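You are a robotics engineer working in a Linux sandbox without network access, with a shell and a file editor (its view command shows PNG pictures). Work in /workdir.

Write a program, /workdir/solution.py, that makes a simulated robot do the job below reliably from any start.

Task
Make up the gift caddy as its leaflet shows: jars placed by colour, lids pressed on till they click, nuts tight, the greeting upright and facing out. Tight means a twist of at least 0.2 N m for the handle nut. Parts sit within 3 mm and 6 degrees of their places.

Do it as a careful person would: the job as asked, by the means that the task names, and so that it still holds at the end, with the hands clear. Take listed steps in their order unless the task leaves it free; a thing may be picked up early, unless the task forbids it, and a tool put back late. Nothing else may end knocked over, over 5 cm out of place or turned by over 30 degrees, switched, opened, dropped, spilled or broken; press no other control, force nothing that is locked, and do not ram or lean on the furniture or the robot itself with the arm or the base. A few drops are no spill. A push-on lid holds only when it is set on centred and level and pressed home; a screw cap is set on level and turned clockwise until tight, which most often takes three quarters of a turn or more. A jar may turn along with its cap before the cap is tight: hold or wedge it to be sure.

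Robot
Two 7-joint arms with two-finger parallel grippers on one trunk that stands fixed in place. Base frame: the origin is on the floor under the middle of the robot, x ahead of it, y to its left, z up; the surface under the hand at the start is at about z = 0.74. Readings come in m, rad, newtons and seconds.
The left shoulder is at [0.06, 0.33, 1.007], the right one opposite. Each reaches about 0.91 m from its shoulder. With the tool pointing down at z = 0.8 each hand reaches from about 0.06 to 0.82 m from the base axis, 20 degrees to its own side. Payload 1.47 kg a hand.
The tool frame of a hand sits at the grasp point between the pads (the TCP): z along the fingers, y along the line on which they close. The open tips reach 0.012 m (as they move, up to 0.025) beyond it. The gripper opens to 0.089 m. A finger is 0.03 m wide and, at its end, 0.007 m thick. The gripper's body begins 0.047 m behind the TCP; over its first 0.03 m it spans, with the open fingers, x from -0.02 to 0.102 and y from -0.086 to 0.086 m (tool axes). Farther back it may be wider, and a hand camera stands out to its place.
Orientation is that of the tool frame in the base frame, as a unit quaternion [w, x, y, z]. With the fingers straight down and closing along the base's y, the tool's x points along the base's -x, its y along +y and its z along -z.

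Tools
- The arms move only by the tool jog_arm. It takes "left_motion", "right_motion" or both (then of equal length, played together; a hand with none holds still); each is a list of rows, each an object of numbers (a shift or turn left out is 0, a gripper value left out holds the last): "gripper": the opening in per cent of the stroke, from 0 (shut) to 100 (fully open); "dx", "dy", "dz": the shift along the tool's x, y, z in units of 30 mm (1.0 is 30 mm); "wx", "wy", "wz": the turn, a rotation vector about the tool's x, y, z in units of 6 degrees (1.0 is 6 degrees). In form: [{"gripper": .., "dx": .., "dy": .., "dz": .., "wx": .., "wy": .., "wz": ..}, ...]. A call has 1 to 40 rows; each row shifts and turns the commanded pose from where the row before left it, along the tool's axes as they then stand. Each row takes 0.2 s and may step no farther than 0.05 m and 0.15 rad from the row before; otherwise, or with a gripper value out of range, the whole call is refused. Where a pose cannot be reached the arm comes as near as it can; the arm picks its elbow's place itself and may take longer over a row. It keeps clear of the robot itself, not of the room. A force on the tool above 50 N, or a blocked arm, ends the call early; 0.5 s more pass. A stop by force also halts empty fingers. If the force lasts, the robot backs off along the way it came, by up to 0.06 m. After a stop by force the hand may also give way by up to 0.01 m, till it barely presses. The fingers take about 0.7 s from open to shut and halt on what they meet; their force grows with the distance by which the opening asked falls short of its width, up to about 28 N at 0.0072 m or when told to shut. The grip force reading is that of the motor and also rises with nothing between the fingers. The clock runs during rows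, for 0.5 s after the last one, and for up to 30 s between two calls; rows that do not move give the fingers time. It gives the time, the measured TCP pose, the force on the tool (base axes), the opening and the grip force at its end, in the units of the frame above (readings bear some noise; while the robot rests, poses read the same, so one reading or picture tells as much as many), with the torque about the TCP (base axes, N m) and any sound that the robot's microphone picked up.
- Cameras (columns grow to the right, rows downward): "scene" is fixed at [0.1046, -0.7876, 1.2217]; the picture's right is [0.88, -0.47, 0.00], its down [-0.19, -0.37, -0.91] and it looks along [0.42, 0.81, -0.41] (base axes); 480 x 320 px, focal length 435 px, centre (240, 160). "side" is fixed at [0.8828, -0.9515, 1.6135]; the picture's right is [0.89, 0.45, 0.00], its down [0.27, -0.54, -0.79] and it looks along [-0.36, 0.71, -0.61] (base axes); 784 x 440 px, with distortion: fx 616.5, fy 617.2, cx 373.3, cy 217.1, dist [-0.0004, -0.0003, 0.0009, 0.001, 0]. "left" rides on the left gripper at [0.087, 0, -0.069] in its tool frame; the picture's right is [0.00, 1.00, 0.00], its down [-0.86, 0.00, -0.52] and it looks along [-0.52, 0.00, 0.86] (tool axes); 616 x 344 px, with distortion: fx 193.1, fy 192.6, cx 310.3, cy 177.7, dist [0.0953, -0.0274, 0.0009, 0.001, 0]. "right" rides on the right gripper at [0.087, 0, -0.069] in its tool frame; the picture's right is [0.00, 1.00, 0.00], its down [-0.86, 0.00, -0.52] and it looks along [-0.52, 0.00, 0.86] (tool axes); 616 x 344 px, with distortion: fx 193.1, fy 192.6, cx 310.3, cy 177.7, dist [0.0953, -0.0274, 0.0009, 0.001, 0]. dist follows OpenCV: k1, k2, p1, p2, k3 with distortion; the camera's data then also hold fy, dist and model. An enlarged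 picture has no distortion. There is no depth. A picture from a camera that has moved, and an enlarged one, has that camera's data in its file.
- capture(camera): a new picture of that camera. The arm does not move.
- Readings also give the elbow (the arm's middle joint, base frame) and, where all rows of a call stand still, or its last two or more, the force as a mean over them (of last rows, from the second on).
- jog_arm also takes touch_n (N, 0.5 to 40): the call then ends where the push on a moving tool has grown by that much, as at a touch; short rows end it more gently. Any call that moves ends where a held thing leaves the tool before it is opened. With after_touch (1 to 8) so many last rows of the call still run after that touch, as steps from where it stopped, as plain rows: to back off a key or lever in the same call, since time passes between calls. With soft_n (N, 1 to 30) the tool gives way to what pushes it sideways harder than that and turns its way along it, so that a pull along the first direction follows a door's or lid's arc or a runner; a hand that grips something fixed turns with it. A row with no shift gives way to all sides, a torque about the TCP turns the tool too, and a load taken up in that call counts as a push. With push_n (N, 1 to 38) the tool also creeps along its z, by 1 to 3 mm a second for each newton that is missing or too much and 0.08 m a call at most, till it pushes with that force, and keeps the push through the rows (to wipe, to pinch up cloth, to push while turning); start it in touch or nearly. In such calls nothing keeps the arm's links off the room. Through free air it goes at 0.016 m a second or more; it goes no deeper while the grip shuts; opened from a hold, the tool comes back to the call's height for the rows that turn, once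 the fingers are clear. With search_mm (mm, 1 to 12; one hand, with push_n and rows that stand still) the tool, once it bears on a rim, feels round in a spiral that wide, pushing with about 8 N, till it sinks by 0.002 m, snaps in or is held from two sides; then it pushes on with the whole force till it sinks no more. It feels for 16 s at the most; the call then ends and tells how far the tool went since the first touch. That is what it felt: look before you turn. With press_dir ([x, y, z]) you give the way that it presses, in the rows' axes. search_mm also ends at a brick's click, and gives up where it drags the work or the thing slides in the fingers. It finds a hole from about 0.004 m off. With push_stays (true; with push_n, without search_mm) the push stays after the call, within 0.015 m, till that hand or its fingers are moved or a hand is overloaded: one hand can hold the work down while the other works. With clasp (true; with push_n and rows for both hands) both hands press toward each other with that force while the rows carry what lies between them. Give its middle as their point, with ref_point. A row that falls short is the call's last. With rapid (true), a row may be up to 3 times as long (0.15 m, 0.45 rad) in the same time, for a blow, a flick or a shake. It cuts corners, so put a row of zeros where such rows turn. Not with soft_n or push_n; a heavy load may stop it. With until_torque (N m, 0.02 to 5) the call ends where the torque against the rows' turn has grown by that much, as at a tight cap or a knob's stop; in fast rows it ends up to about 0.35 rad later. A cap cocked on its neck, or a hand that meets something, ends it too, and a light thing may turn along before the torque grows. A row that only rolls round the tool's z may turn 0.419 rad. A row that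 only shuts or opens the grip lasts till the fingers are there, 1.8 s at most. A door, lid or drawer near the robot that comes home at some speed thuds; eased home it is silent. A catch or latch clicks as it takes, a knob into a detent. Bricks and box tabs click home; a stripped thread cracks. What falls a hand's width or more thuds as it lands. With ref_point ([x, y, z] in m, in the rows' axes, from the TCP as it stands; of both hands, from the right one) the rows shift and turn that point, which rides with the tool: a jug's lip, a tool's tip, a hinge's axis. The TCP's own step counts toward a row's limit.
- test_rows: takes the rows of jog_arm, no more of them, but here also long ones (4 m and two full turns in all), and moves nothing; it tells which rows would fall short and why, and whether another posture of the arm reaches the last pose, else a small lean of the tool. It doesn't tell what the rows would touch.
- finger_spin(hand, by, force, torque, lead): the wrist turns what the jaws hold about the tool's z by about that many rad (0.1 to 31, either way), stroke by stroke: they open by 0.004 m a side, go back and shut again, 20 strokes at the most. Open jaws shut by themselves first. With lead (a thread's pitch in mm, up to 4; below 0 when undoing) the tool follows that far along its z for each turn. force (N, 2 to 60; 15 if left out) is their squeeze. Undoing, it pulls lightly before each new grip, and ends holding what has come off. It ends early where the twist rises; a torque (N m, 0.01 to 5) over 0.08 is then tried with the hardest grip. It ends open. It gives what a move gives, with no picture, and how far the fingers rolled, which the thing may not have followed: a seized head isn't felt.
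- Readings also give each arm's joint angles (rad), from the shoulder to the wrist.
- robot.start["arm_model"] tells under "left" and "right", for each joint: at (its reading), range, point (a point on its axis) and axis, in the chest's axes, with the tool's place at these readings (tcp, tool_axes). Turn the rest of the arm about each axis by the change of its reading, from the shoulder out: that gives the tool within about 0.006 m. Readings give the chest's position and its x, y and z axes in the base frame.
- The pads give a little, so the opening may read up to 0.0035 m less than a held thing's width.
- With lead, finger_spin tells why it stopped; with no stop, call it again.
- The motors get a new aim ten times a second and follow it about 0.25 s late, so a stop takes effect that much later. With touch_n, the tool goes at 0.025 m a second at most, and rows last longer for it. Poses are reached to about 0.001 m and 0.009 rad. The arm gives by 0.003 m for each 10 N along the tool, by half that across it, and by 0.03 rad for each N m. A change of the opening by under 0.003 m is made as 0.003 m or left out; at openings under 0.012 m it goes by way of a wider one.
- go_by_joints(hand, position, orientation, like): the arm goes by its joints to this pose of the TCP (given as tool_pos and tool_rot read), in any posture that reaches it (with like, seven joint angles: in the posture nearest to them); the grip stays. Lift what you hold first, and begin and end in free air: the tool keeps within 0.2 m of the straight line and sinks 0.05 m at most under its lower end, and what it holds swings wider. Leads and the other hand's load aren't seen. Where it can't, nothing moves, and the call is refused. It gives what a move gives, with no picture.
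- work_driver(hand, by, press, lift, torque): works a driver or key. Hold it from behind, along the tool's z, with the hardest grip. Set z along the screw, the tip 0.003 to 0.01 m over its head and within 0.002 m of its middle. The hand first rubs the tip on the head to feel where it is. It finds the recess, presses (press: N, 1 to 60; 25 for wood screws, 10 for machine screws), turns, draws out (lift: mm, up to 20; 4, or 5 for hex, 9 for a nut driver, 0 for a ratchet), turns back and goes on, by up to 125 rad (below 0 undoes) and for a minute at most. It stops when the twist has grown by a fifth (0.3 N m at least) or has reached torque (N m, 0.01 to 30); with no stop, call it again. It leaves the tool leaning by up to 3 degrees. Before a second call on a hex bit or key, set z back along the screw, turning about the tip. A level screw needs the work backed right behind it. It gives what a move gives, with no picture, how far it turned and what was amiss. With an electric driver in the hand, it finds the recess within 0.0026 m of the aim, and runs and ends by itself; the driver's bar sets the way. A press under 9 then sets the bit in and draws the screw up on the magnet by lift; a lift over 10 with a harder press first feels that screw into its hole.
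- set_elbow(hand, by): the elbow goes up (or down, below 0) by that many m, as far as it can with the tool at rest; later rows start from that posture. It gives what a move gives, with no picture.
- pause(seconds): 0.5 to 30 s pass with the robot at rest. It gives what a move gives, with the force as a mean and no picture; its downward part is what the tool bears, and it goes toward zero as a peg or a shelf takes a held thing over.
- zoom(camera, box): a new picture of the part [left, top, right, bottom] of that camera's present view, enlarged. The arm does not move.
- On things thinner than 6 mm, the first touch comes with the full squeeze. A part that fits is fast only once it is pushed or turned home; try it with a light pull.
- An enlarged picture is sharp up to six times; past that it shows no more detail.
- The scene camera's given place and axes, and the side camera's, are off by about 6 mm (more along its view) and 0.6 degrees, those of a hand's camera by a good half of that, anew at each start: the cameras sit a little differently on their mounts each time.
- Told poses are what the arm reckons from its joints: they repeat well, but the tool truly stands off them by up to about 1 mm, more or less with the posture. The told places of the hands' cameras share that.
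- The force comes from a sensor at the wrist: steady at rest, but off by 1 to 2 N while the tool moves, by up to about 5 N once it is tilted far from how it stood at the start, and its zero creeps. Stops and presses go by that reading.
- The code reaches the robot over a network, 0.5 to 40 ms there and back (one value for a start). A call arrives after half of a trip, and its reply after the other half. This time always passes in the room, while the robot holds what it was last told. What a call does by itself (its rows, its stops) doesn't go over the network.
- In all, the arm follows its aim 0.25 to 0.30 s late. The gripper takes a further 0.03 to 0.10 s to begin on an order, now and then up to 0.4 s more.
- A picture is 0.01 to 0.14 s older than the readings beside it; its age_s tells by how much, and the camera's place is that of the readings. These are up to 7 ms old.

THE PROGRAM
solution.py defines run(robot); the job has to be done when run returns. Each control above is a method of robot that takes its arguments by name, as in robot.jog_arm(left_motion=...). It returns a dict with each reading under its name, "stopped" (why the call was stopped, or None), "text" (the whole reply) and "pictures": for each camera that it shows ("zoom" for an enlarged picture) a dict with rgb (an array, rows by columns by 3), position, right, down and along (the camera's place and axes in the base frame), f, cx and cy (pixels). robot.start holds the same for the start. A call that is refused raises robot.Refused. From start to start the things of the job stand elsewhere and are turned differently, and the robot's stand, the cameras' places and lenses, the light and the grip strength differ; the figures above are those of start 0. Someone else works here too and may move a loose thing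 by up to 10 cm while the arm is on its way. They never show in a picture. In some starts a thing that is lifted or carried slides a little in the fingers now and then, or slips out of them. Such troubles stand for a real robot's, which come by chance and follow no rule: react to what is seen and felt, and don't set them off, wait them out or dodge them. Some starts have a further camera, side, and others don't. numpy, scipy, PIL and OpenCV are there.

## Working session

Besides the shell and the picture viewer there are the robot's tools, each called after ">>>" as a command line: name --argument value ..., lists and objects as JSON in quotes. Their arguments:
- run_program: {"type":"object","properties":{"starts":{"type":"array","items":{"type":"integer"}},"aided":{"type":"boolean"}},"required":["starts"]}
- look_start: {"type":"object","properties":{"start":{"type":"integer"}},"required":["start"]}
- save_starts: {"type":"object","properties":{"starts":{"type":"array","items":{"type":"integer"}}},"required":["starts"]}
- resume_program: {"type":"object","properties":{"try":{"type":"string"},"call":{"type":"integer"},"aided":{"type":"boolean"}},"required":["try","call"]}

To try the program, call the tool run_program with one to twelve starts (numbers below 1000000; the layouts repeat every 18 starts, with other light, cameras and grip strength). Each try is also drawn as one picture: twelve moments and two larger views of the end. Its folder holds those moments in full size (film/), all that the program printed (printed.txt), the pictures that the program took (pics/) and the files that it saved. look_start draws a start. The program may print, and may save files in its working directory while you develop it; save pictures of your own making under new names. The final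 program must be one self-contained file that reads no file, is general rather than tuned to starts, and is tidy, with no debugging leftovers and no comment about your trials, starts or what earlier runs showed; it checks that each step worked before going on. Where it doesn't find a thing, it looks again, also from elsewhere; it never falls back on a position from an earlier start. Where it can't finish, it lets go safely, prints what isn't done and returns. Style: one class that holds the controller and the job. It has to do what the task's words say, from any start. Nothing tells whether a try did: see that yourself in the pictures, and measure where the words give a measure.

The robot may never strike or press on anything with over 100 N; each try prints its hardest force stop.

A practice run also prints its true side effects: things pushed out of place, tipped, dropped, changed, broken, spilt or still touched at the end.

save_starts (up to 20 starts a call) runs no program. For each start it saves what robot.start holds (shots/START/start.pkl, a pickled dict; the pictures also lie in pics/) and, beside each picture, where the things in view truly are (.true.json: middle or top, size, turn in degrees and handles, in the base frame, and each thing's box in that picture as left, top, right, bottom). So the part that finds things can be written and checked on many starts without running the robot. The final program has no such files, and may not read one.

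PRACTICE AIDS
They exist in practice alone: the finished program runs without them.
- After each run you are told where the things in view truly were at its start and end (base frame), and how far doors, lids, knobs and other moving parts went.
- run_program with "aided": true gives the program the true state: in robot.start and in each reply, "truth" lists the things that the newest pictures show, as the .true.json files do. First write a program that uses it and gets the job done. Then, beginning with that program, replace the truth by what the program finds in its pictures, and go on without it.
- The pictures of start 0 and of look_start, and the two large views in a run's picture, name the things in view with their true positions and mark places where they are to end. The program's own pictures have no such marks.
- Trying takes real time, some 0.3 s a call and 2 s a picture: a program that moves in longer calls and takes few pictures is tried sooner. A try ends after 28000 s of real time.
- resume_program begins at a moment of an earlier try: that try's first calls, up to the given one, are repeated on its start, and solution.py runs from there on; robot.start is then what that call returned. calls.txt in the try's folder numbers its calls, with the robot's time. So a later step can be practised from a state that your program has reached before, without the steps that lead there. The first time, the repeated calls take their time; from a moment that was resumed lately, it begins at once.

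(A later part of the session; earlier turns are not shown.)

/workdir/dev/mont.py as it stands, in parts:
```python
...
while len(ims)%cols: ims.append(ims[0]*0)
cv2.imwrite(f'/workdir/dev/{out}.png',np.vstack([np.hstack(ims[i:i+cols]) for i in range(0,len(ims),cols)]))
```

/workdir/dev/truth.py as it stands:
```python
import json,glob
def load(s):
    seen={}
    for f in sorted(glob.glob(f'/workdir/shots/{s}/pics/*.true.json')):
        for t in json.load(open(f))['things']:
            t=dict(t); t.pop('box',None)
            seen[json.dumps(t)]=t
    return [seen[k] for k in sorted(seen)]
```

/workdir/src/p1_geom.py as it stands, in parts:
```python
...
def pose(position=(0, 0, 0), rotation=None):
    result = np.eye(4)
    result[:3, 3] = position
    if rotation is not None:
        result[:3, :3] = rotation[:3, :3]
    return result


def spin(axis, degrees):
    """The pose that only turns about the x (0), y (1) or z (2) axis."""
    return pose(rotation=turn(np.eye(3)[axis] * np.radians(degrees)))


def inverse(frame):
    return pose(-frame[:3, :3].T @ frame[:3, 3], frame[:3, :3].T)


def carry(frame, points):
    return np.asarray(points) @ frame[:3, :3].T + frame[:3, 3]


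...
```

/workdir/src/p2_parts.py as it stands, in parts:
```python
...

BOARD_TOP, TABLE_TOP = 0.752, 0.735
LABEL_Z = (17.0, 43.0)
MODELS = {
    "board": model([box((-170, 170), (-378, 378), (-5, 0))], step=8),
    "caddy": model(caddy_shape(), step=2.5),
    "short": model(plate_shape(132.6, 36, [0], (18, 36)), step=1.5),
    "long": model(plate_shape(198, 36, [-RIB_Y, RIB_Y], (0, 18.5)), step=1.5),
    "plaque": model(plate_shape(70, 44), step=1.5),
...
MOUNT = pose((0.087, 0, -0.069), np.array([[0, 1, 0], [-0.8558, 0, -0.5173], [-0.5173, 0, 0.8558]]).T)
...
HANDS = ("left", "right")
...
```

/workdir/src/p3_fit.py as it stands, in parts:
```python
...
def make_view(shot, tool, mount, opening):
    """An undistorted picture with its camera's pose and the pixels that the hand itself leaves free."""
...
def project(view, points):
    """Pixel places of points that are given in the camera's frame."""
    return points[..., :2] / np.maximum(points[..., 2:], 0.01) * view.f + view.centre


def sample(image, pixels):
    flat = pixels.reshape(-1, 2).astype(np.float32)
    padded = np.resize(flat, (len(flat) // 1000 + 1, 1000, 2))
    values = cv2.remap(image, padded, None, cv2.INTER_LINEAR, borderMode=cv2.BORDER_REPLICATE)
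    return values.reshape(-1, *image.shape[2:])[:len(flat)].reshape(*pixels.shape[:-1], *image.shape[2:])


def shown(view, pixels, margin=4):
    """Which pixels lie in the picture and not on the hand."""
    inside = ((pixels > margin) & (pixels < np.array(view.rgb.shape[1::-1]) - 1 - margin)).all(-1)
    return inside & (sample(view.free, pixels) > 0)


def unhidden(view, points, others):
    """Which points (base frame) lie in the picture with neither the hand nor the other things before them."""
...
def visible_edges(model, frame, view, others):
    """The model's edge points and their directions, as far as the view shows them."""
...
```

```bash
cd /workdir
cat > dev/off.py <<'E'
import glob,pickle,sys,json,time
sys.path.insert(0,'/workdir/dev')
import truth as _t
for _f in sorted(glob.glob('/workdir/src/p*.py')): exec(compile(open(_f).read(),_f,'exec'))
def rundir(s): return [d for d in sorted(glob.glob(f'/workdir/runs/*_start{s}')) if d.split('/')[-1][:3] in('009','010','011')][-1]
def views(s,tags=None,hand=None,mounts=None):
    out=[]
    for d in pickle.load(open(rundir(s)+'/views.pkl','rb')):
        if (tags and d['tag'] not in tags) or (hand and d['hand']!=hand): continue
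        v=make_view(d,d['tool'],mounts[d['hand']] if mounts else MOUNT,d['opening']); v.tag=d['tag']; v.hand=d['hand']; out.append(v)
    return out
truth=_t.load
def draw(v,items,k=1,img=None):
    im=cv2.resize((v.rgb if img is None else img)[...,::-1].copy(),None,fx=k,fy=k,interpolation=cv2.INTER_CUBIC)
    for it in items:
        m,fr=it[:2]; col=it[2] if len(it)>2 else (255,255,0)
        p,_=visible_edges(m,fr,v,[])
        for q in (project(v,carry(inverse(v.camera)@fr,p))+.5)*k-.5: im[int(round(q[1])),int(round(q[0]))]=col
    return im
def sheet(ims,cols,name='a'):
    h=max(i.shape[0] for i in ims); w=max(i.shape[1] for i in ims); out=[]
    for i in ims:
        c=np.zeros((h,w,3),np.uint8); c[:i.shape[0],:i.shape[1]]=i if i.ndim==3 else i[...,None]; out.append(c)
    while len(out)%cols: out.append(out[0]*0)
    cv2.imwrite(f'/workdir/dev/{name}.png',np.vstack([np.hstack(out[i:i+cols]) for i in range(0,len(out),cols)]))
def label(im,t): cv2.putText(im,str(t),(4,14),0,.5,(255,255,0),1); return im
E
cat > dev/t.py <<'E'
from off import *
ims=[]
for s in range(18):
    v=views(s,['wide'],'left')[0]
    ims.append(label(v.rgb[:260,:,::-1].copy(),s))
sheet(ims,3)
print(json.dumps(truth(9)[0])); print([t for t in truth(9) if 'lid' in t['name']])
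E
cd dev; python3 t.py
```

```text
{"name": "carrying bar", "centre": [0.375, 0.07, 0.758], "size": [0.242, 0.024, 0.012], "yaw": -90.0, "tilt": 0, "foot_top_z": [0.752, 0.764]}
[{'name': 'jar lid', 'centre': [0.357, 0.378, 0.759], 'size': [0.054, 0.054, 0.014], 'yaw': 101.0, 'tilt': 0, 'foot_top_z': [0.752, 0.766]}, {'name': 'jar lid', 'centre': [0.479, 0.44, 0.759], 'size': [0.054, 0.054, 0.014], 'yaw': 35.0, 'tilt': 0, 'foot_top_z': [0.752, 0.766]}]
```

View /workdir/dev/a.png

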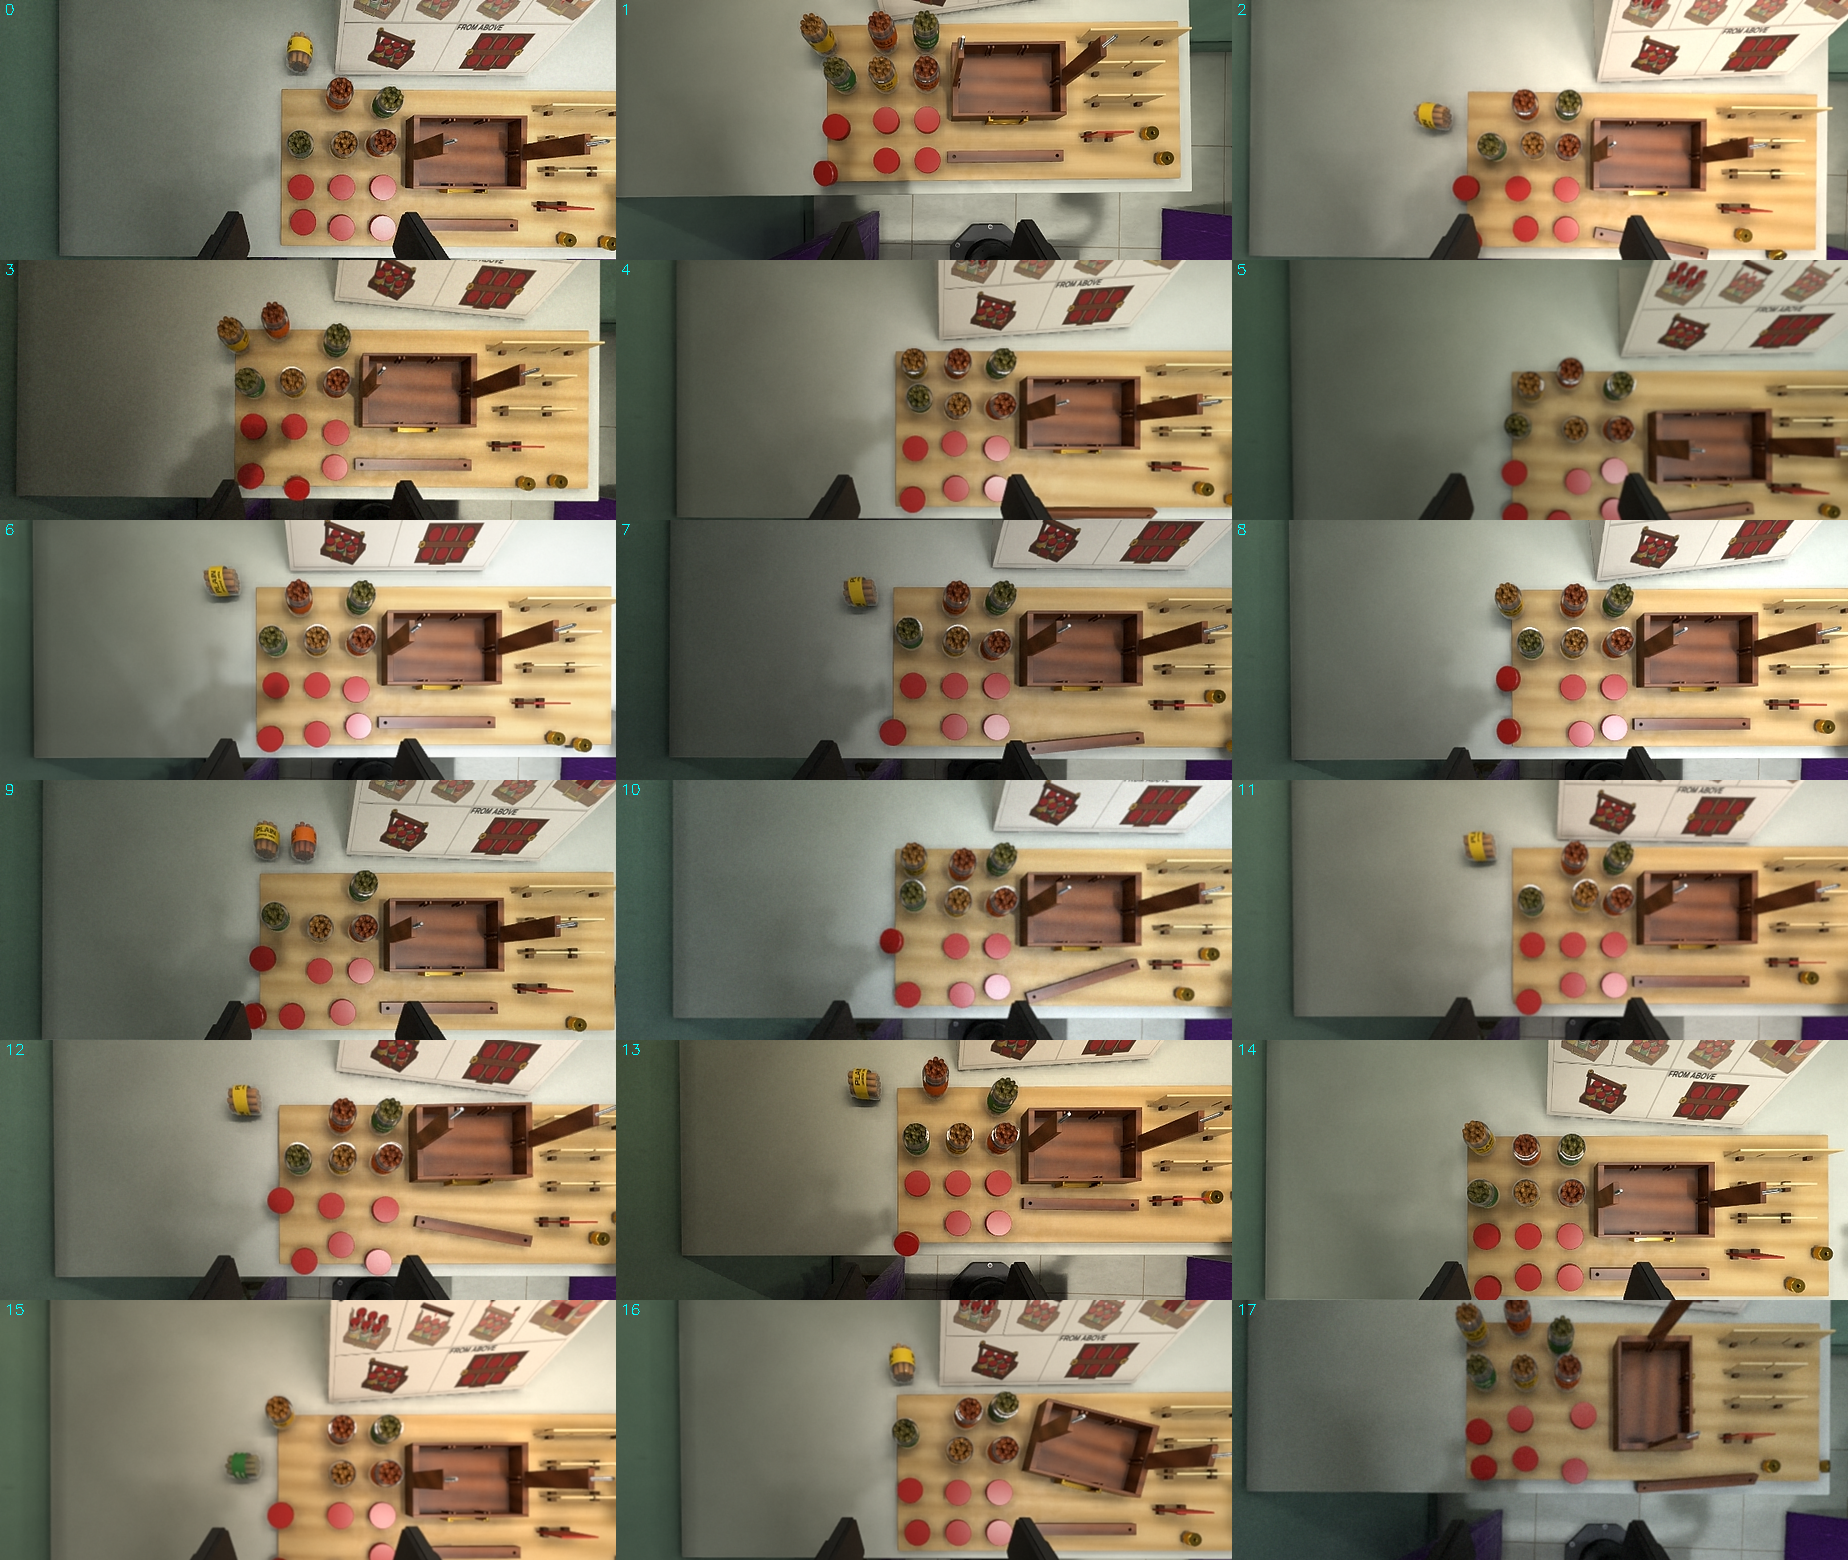

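```bash
cd /workdir/dev; cat > t.py <<'E'
from off import *
for s in range(18):
    for t in truth(s):
        if t['tilt']: print(s,t['name'],t['centre'],t['size'],t['yaw'],t['tilt'],t['foot_top_z'])
print({t['name']:t['size'] for t in truth(1)})
print(json.load(open('/workdir/shots/9/pics/000_side.true.json')).keys())
E
python3 t.py
```

```text
0 plain roll jar [0.733, 0.359, 0.765] [0.052, 0.052, 0.06] -95.0 90 [0.735, 0.796]
2 handle nut [0.314, -0.177, 0.75] [0.028, 0.028, 0.014] 28.0 28 [0.735, 0.765]
2 plain roll jar [0.605, 0.565, 0.765] [0.052, 0.052, 0.06] 174.0 90 [0.735, 0.796]
3 jar lid [0.372, 0.362, 0.758] [0.054, 0.054, 0.014] -15.0 27 [0.737, 0.78]
4 carrying bar [0.313, -0.034, 0.752] [0.242, 0.024, 0.012] -90.0 33 [0.74, 0.763]
6 plain roll jar [0.717, 0.514, 0.765] [0.052, 0.052, 0.06] -177.0 90 [0.729, 0.802]
7 plain roll jar [0.695, 0.464, 0.765] [0.052, 0.052, 0.06] -177.0 90 [0.729, 0.802]
8 handle nut [0.388, -0.371, 0.75] [0.028, 0.028, 0.014] -16.0 29 [0.735, 0.765]
8 jar lid [0.522, 0.406, 0.757] [0.054, 0.054, 0.014] 93.0 23 [0.739, 0.775]
9 chilli roll jar [0.723, 0.352, 0.765] [0.052, 0.052, 0.06] 90.0 90 [0.735, 0.796]
9 handle nut [0.408, -0.32, 0.75] [0.028, 0.028, 0.014] 19.0 28 [0.735, 0.765]
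9 plain roll jar [0.728, 0.43, 0.765] [0.052, 0.052, 0.06] 87.0 90 [0.735, 0.796]
10 jar lid [0.514, 0.406, 0.757] [0.054, 0.054, 0.014] -172.0 24 [0.738, 0.776]
11 plain roll jar [0.708, 0.463, 0.766] [0.052, 0.052, 0.06] 2.0 90 [0.73, 0.802]
12 plain roll jar [0.714, 0.466, 0.765] [0.052, 0.052, 0.06] 179.0 90 [0.729, 0.802]
13 plain roll jar [0.761, 0.465, 0.766] [0.052, 0.052, 0.06] -5.0 90 [0.737, 0.795]
15 seaweed roll jar [0.507, 0.466, 0.765] [0.052, 0.052, 0.06] 179.0 90 [0.735, 0.796]
16 plain roll jar [0.713, 0.388, 0.765] [0.052, 0.052, 0.06] 95.0 90 [0.735, 0.796]
17 carrying bar [0.47, 0.01, 0.756] [0.242, 0.024, 0.012] 95.0 27 [0.74, 0.772]
17 handle nut [0.507, -0.27, 0.75] [0.028, 0.028, 0.014] 160.0 28 [0.735, 0.764]
{'carrying bar': [0.242, 0.024, 0.012], 'chilli roll jar': [0.052, 0.052, 0.06], 'gift caddy': [0.224, 0.155, 0.146], 'greeting plaque': [0.07, 0.004, 0.044], 'handle nut': [0.028, 0.028, 0.014], 'jar lid': [0.054, 0.054, 0.014], 'long divider': [0.198, 0.004, 0.036], 'plain roll jar': [0.052, 0.052, 0.06], 'seaweed roll jar': [0.052, 0.052, 0.06], 'short divider': [0.133, 0.004, 0.036]}
dict_keys(['time_s', 'things'])
```

```bash
cd /workdir; sed -i 's/BOARD_TOP, TABLE_TOP = 0.752, 0.735/BOARD_TOP, TABLE_TOP = 0.752, 0.740/' src/p2_parts.py; cd dev; cat > t.py <<'E'
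from off import *
import matplotlib; matplotlib.use('Agg'); import matplotlib.pyplot as plt
def gains(vs):
    px=np.vstack([v.rgb[::3,::3][v.free[::3,::3]>0].astype(float) for v in vs])
    px=px[(px.min(1)>60)&(px.max(1)<245)]
    g=np.ones(3)
    for tol in (.25,.15,.1,.07):
        q=px*g; s=1-q.min(1)/q.max(1); k=s<tol
        m=np.median(px[k]/px[k].mean(1,keepdims=True),0); g=1/m
    return g
data={}
for s in range(18):
  T=truth(s)
  for h in HANDS:
    vs=views(s,None,h); g=gains([v for v in vs if v.tag!='calib'])
    print(s,h,g.round(3),end=' | ' if h=='left' else '\n')
    for v in vs:
        im=cv2.GaussianBlur(v.rgb.astype(np.float32),(0,0),.8)*g.astype(np.float32)
        obs=[]
        for t in T:
            if 'jar' in t['name'] and 'lid' not in t['name'] and not t['tilt']: obs.append((MODELS['jar'],pose(np.array(t['centre'])-[0,0,.03])))
            if 'caddy' in t['name']: cad=pose(np.array(t['centre'])-[0,0,.073])@spin(2,t['yaw']+90)@pose((.0045,0,0)); obs.append((MODELS['caddy'],cad))
        def add(k,p):
            p=np.atleast_2d(p); p=p[unhidden(v,p,obs)]
            if len(p): data.setdefault(k,[]).append(sample(im,project(v,carry(inverse(v.camera),p))))
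        R=np.random.default_rng(0)
        for t in T:
            c=np.array(t['centre']); n=t['name']
            if t['tilt']: continue
            if n=='jar lid': add('lid',c+[0,0,.007]+R.uniform(-.012,.012,(10,3))*[1,1,0])
            if n=='handle nut': a=R.uniform(0,7,10); add('nut',c+[0,0,.007]+.008*np.c_[np.cos(a),np.sin(a),0*a])
            if n=='carrying bar': add('bar',carry(pose(c)@spin(2,t['yaw']),R.uniform(-1,1,(10,3))*[.09,.003,0]+[0,0,.006]))
            if n=='gift caddy': add('caddy',carry(cad,R.uniform(-1,1,(20,3))*[.055,.085,0]+[0,0,.0065]))
            if n=='long divider': add('board',c+[-.1,.115,-.018]+R.uniform(-1,1,(20,3))*[.1,.015,0])
            if 'roll jar' in n:
                e=v.camera[:3,3]-c; 
                if np.hypot(*e[:2])>.6*e[2]:
                    a=np.arctan2(e[1],e[0])+R.uniform(-.6,.6,10); add(n[:5],c+np.c_[.0265*np.cos(a),.0265*np.sin(a),R.uniform(-.005,.005,10)])
                add(n[:5]+'top',c+[0,0,.0305]+R.uniform(-.012,.012,(10,3))*[1,1,0])
f,ax=plt.subplots(2,2,figsize=(17,12))
for i,(k,d) in enumerate(data.items()):
    d=np.vstack(d); hsv=cv2.cvtColor((d/255).astype(np.float32)[None],cv2.COLOR_RGB2HSV)[0]; H=(hsv[:,0]+60)%360-60
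    a=ax[1 if 'top' in k or k=='bar' else 0]
    a[0].scatter(H,hsv[:,1],s=3,label=k); a[1].scatter(H,hsv[:,2],s=3); 
for a in ax.ravel(): a.set_xlim(-30,170); a.grid()
ax[0,0].legend(markerscale=5); ax[1,0].legend(markerscale=5); plt.tight_layout(); plt.savefig('a.png',dpi=90)
E
python3 t.py
```

```text
Traceback (most recent call last):
  File "/workdir/dev/t.py", line 2, in <module>
    import matplotlib; matplotlib.use('Agg'); import matplotlib.pyplot as plt
    ^^^^^^^^^^^^^^^^^
ModuleNotFoundError: No module named 'matplotlib'
```

View /workdir/dev/a.png

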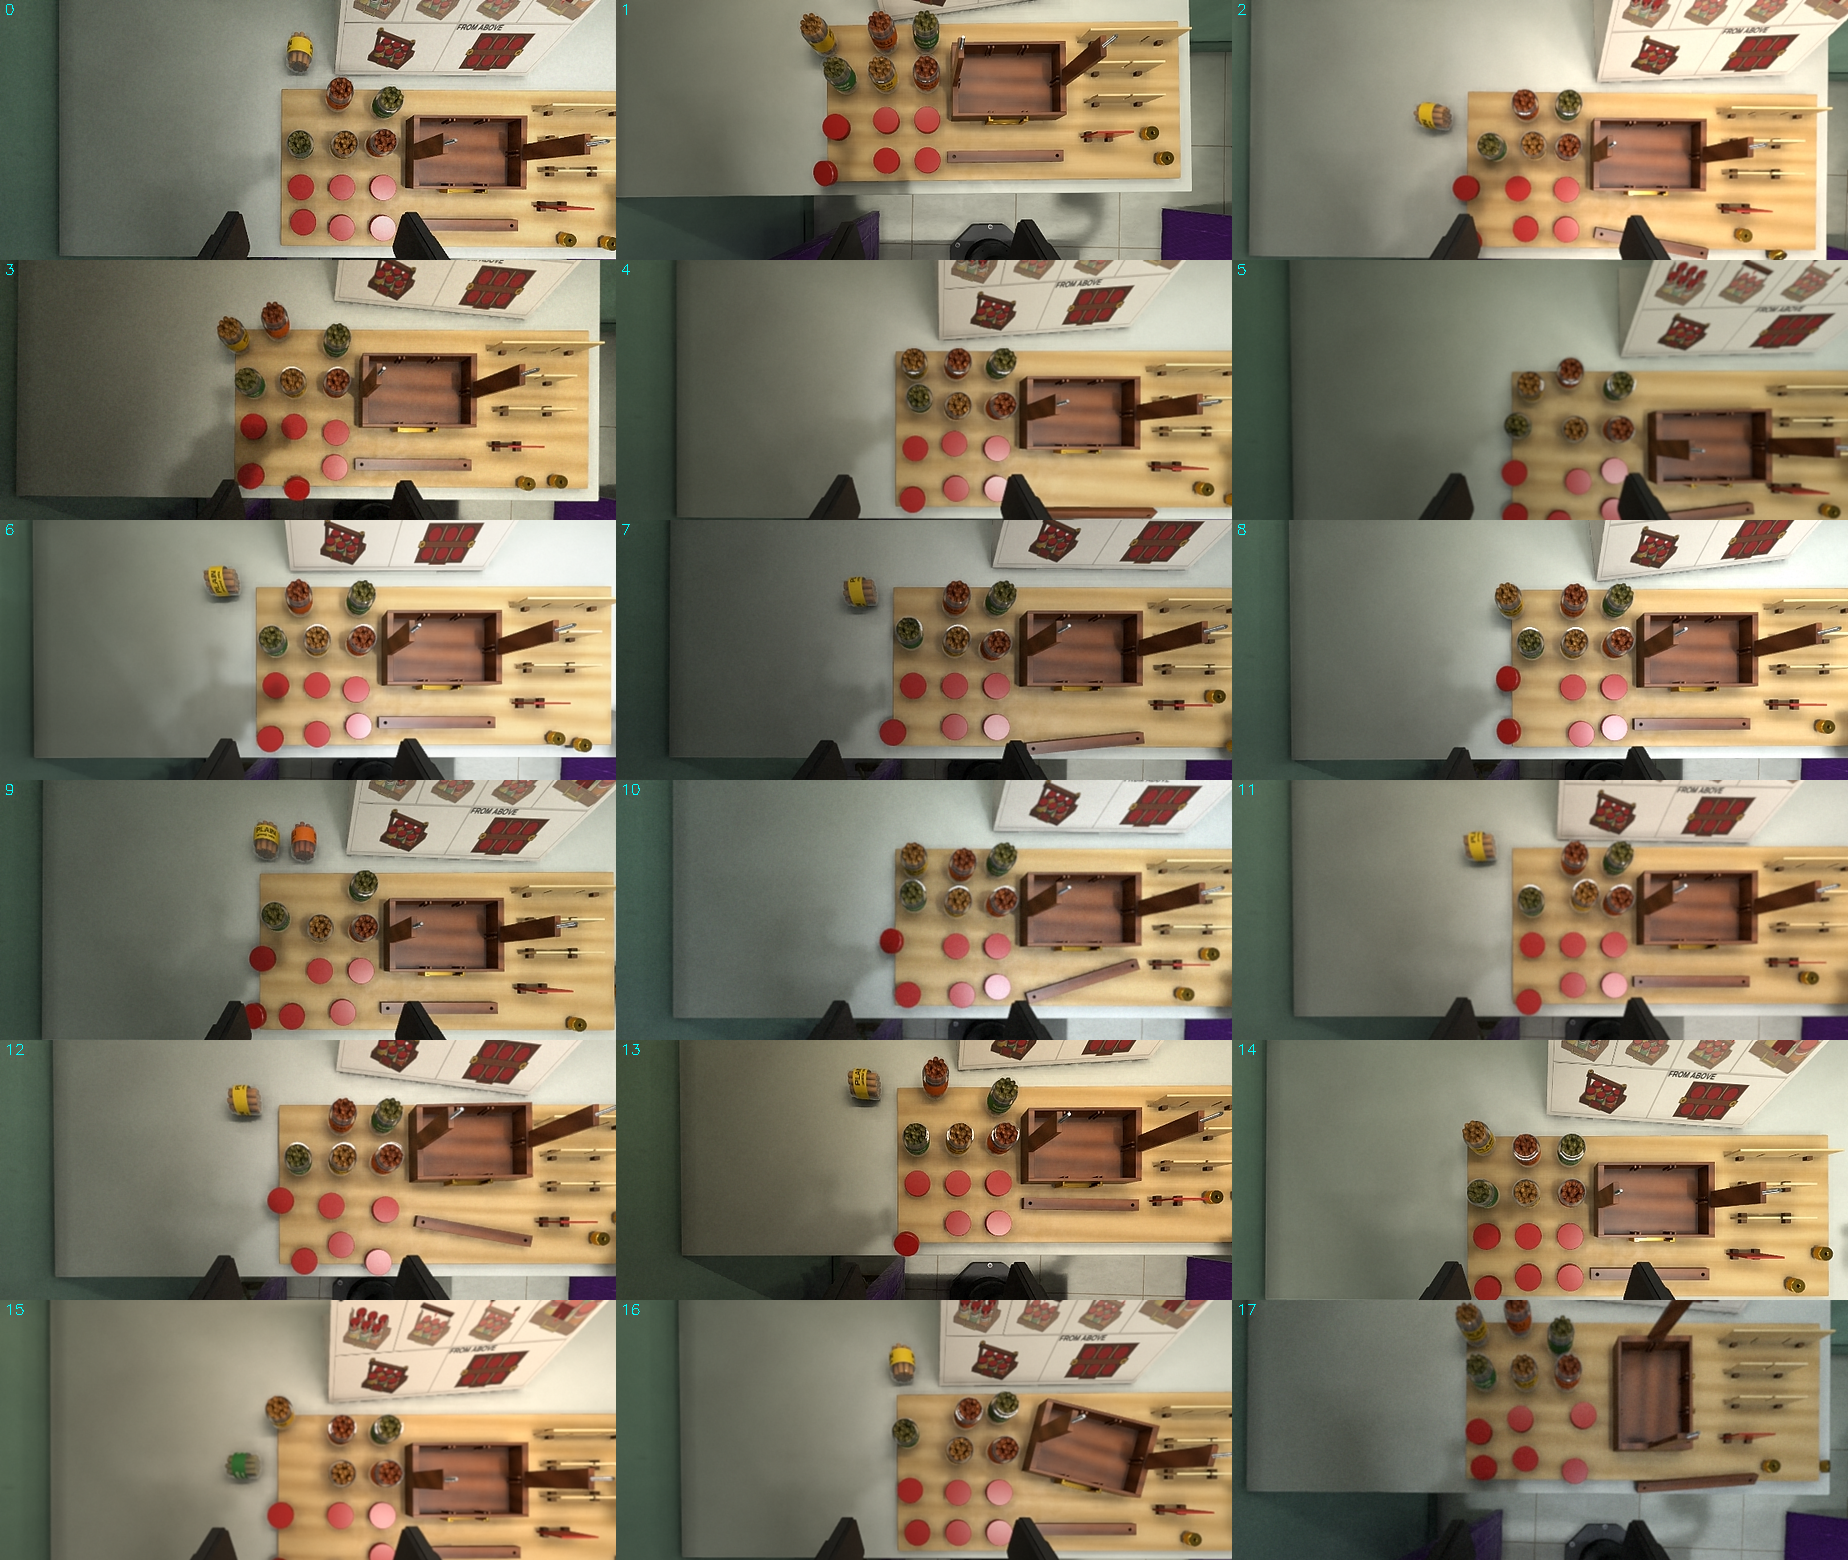

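```bash
cd /workdir/dev; python3 - <<'E'
s=open('t.py').read()
s=s.replace("import matplotlib; matplotlib.use('Agg'); import matplotlib.pyplot as plt\n","")
s=s[:s.index('f,ax=plt')]+'''
np.set_printoptions(suppress=True,linewidth=200)
for k,d in data.items():
    d=np.vstack(d); hsv=cv2.cvtColor((d/255).astype(np.float32)[None],cv2.COLOR_RGB2HSV)[0]; H=(hsv[:,0]+60)%360-60
    P=[2,10,50,90,98]; print(k.ljust(9),len(d),'H',np.percentile(H,P).round(),'S',np.percentile(hsv[:,1],P).astype(float).round(2),'V',np.percentile(hsv[:,2],P).astype(float).round(2))
'''
open('t.py','w').write(s)
E
python3 t.py
```

```text
0 left [0.985 0.958 1.062] | 0 right [0.978 0.975 1.055]
1 left [0.956 0.959 1.102] | 1 right [0.986 0.966 1.055]
2 left [0.958 0.969 1.081] | 2 right [0.942 0.987 1.087]
3 left [0.936 0.959 1.126] | 3 right [0.997 0.959 1.054]
4 left [0.958 0.957 1.103] | 4 right [0.989 0.961 1.059]
5 left [0.981 0.94  1.088] | 5 right [0.979 0.969 1.064]
6 left [0.98  0.96  1.071] | 6 right [1.065 0.963 0.979]
7 left [0.987 0.965 1.056] | 7 right [0.927 0.982 1.114]
8 left [0.988 0.96  1.06 ] | 8 right [1.003 0.981 1.02 ]
9 left [0.982 0.953 1.072] | 9 right [0.986 0.96  1.066]
10 left [1.012 0.957 1.033] | 10 right [1.034 0.966 1.006]
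11 left [0.958 0.964 1.089] | 11 right [0.967 0.974 1.068]
12 left [0.957 0.967 1.089] | 12 right [0.983 0.964 1.064]
13 left [0.913 0.952 1.174] | 13 right [0.922 0.972 1.133]
14 left [0.967 0.95  1.094] | 14 right [0.943 0.96  1.125]
15 left [0.929 0.966 1.127] | 15 right [0.988 0.96  1.062]
16 left [0.957 0.961 1.096] | 16 right [0.977 0.971 1.061]
17 left [0.996 0.96  1.048] | 17 right [0.956 0.98  1.08 ]
bar       1576 H [-20.  -4.  13.  18.  20.] S [0.16 0.2  0.39 0.56 0.61] V [0.23 0.29 0.51 0.67 0.74]
chilltop  1685 H [ 8. 15. 17. 20. 27.] S [0.07 0.58 0.72 0.83 0.9 ] V [0.2  0.26 0.39 0.53 0.65]
caddy     4768 H [-9.  6. 13. 17. 19.] S [0.18 0.26 0.37 0.5  0.58] V [0.28 0.37 0.52 0.65 0.73]
nut       1226 H [-16.  36.  41.  48.  62.] S [0.05 0.22 0.71 0.81 0.87] V [0.2  0.27 0.5  0.95 1.  ]
lid       1596 H [-15.  -5.   1.   2.   3.] S [0.32 0.53 0.82 0.86 0.88] V [0.38 0.49 0.6  0.74 0.82]
board     2769 H [23. 30. 32. 34. 38.] S [0.28 0.32 0.37 0.43 0.49] V [0.43 0.62 0.81 0.95 0.99]
plaintop  1260 H [26. 28. 29. 31. 32.] S [0.34 0.59 0.68 0.79 0.86] V [0.2  0.28 0.42 0.54 0.61]
seawetop  1796 H [33. 44. 47. 51. 56.] S [0.04 0.38 0.53 0.63 0.73] V [0.14 0.19 0.3  0.43 0.62]
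chill     1021 H [15. 19. 21. 22. 23.] S [0.41 0.73 0.9  0.94 0.96] V [0.2  0.28 0.4  0.57 0.62]
seawe     1439 H [ 41.  67. 107. 115. 119.] S [0.18 0.3  0.51 0.58 0.68] V [0.15 0.18 0.27 0.34 0.41]
plain     677 H [34. 39. 42. 43. 43.] S [0.57 0.75 0.88 0.92 0.94] V [0.29 0.38 0.54 0.64 0.68]
```

```bash
cd /workdir/dev; cp t.py colours.py; cat > t.py <<'E'
from off import *
ims=[]
for s in range(18):
    for t in truth(s):
        if t['tilt']==90:
            for v in views(s,['tile'],'left'):
                c=carry(inverse(v.camera),np.array(t['centre'])); p=project(v,c); r=int(.055*v.f/c[2])
                if shown(v,p[None],15)[0]:
                    im=cv2.getRectSubPix(v.rgb[...,::-1].copy(),(2*r,2*r),tuple(p)); ims.append(label(cv2.resize(im,(220,220),interpolation=cv2.INTER_CUBIC),f"{s} {t['yaw']}"))
sheet(ims,7)
E
python3 t.py; ls ../runs/006_start0/pics | grep png | tr '\n' ' '
```

```text
000_left.png 000_right.png 000_scene.png 000_side.png 003_zoom.png 006_zoom.png 009_zoom.png 011_zoom.png 013_zoom.png 016_zoom.png 018_zoom.png 020_zoom.png 023_zoom.png 025_zoom.png 027_zoom.png 029_zoom.png 032_zoom.png 034_zoom.png 037_zoom.png 040_zoom.png 043_zoom.png 045_zoom.png 048_zoom.png 050_zoom.png 054_zoom.png 056_zoom.png 058_zoom.png 061_zoom.png 063_zoom.png 065_zoom.png 068_zoom.png 070_zoom.png 072_zoom.png 074_zoom.png 077_zoom.png 079_zoom.png 081_zoom.png 084_zoom.png 086_zoom.png 088_zoom.png 
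```

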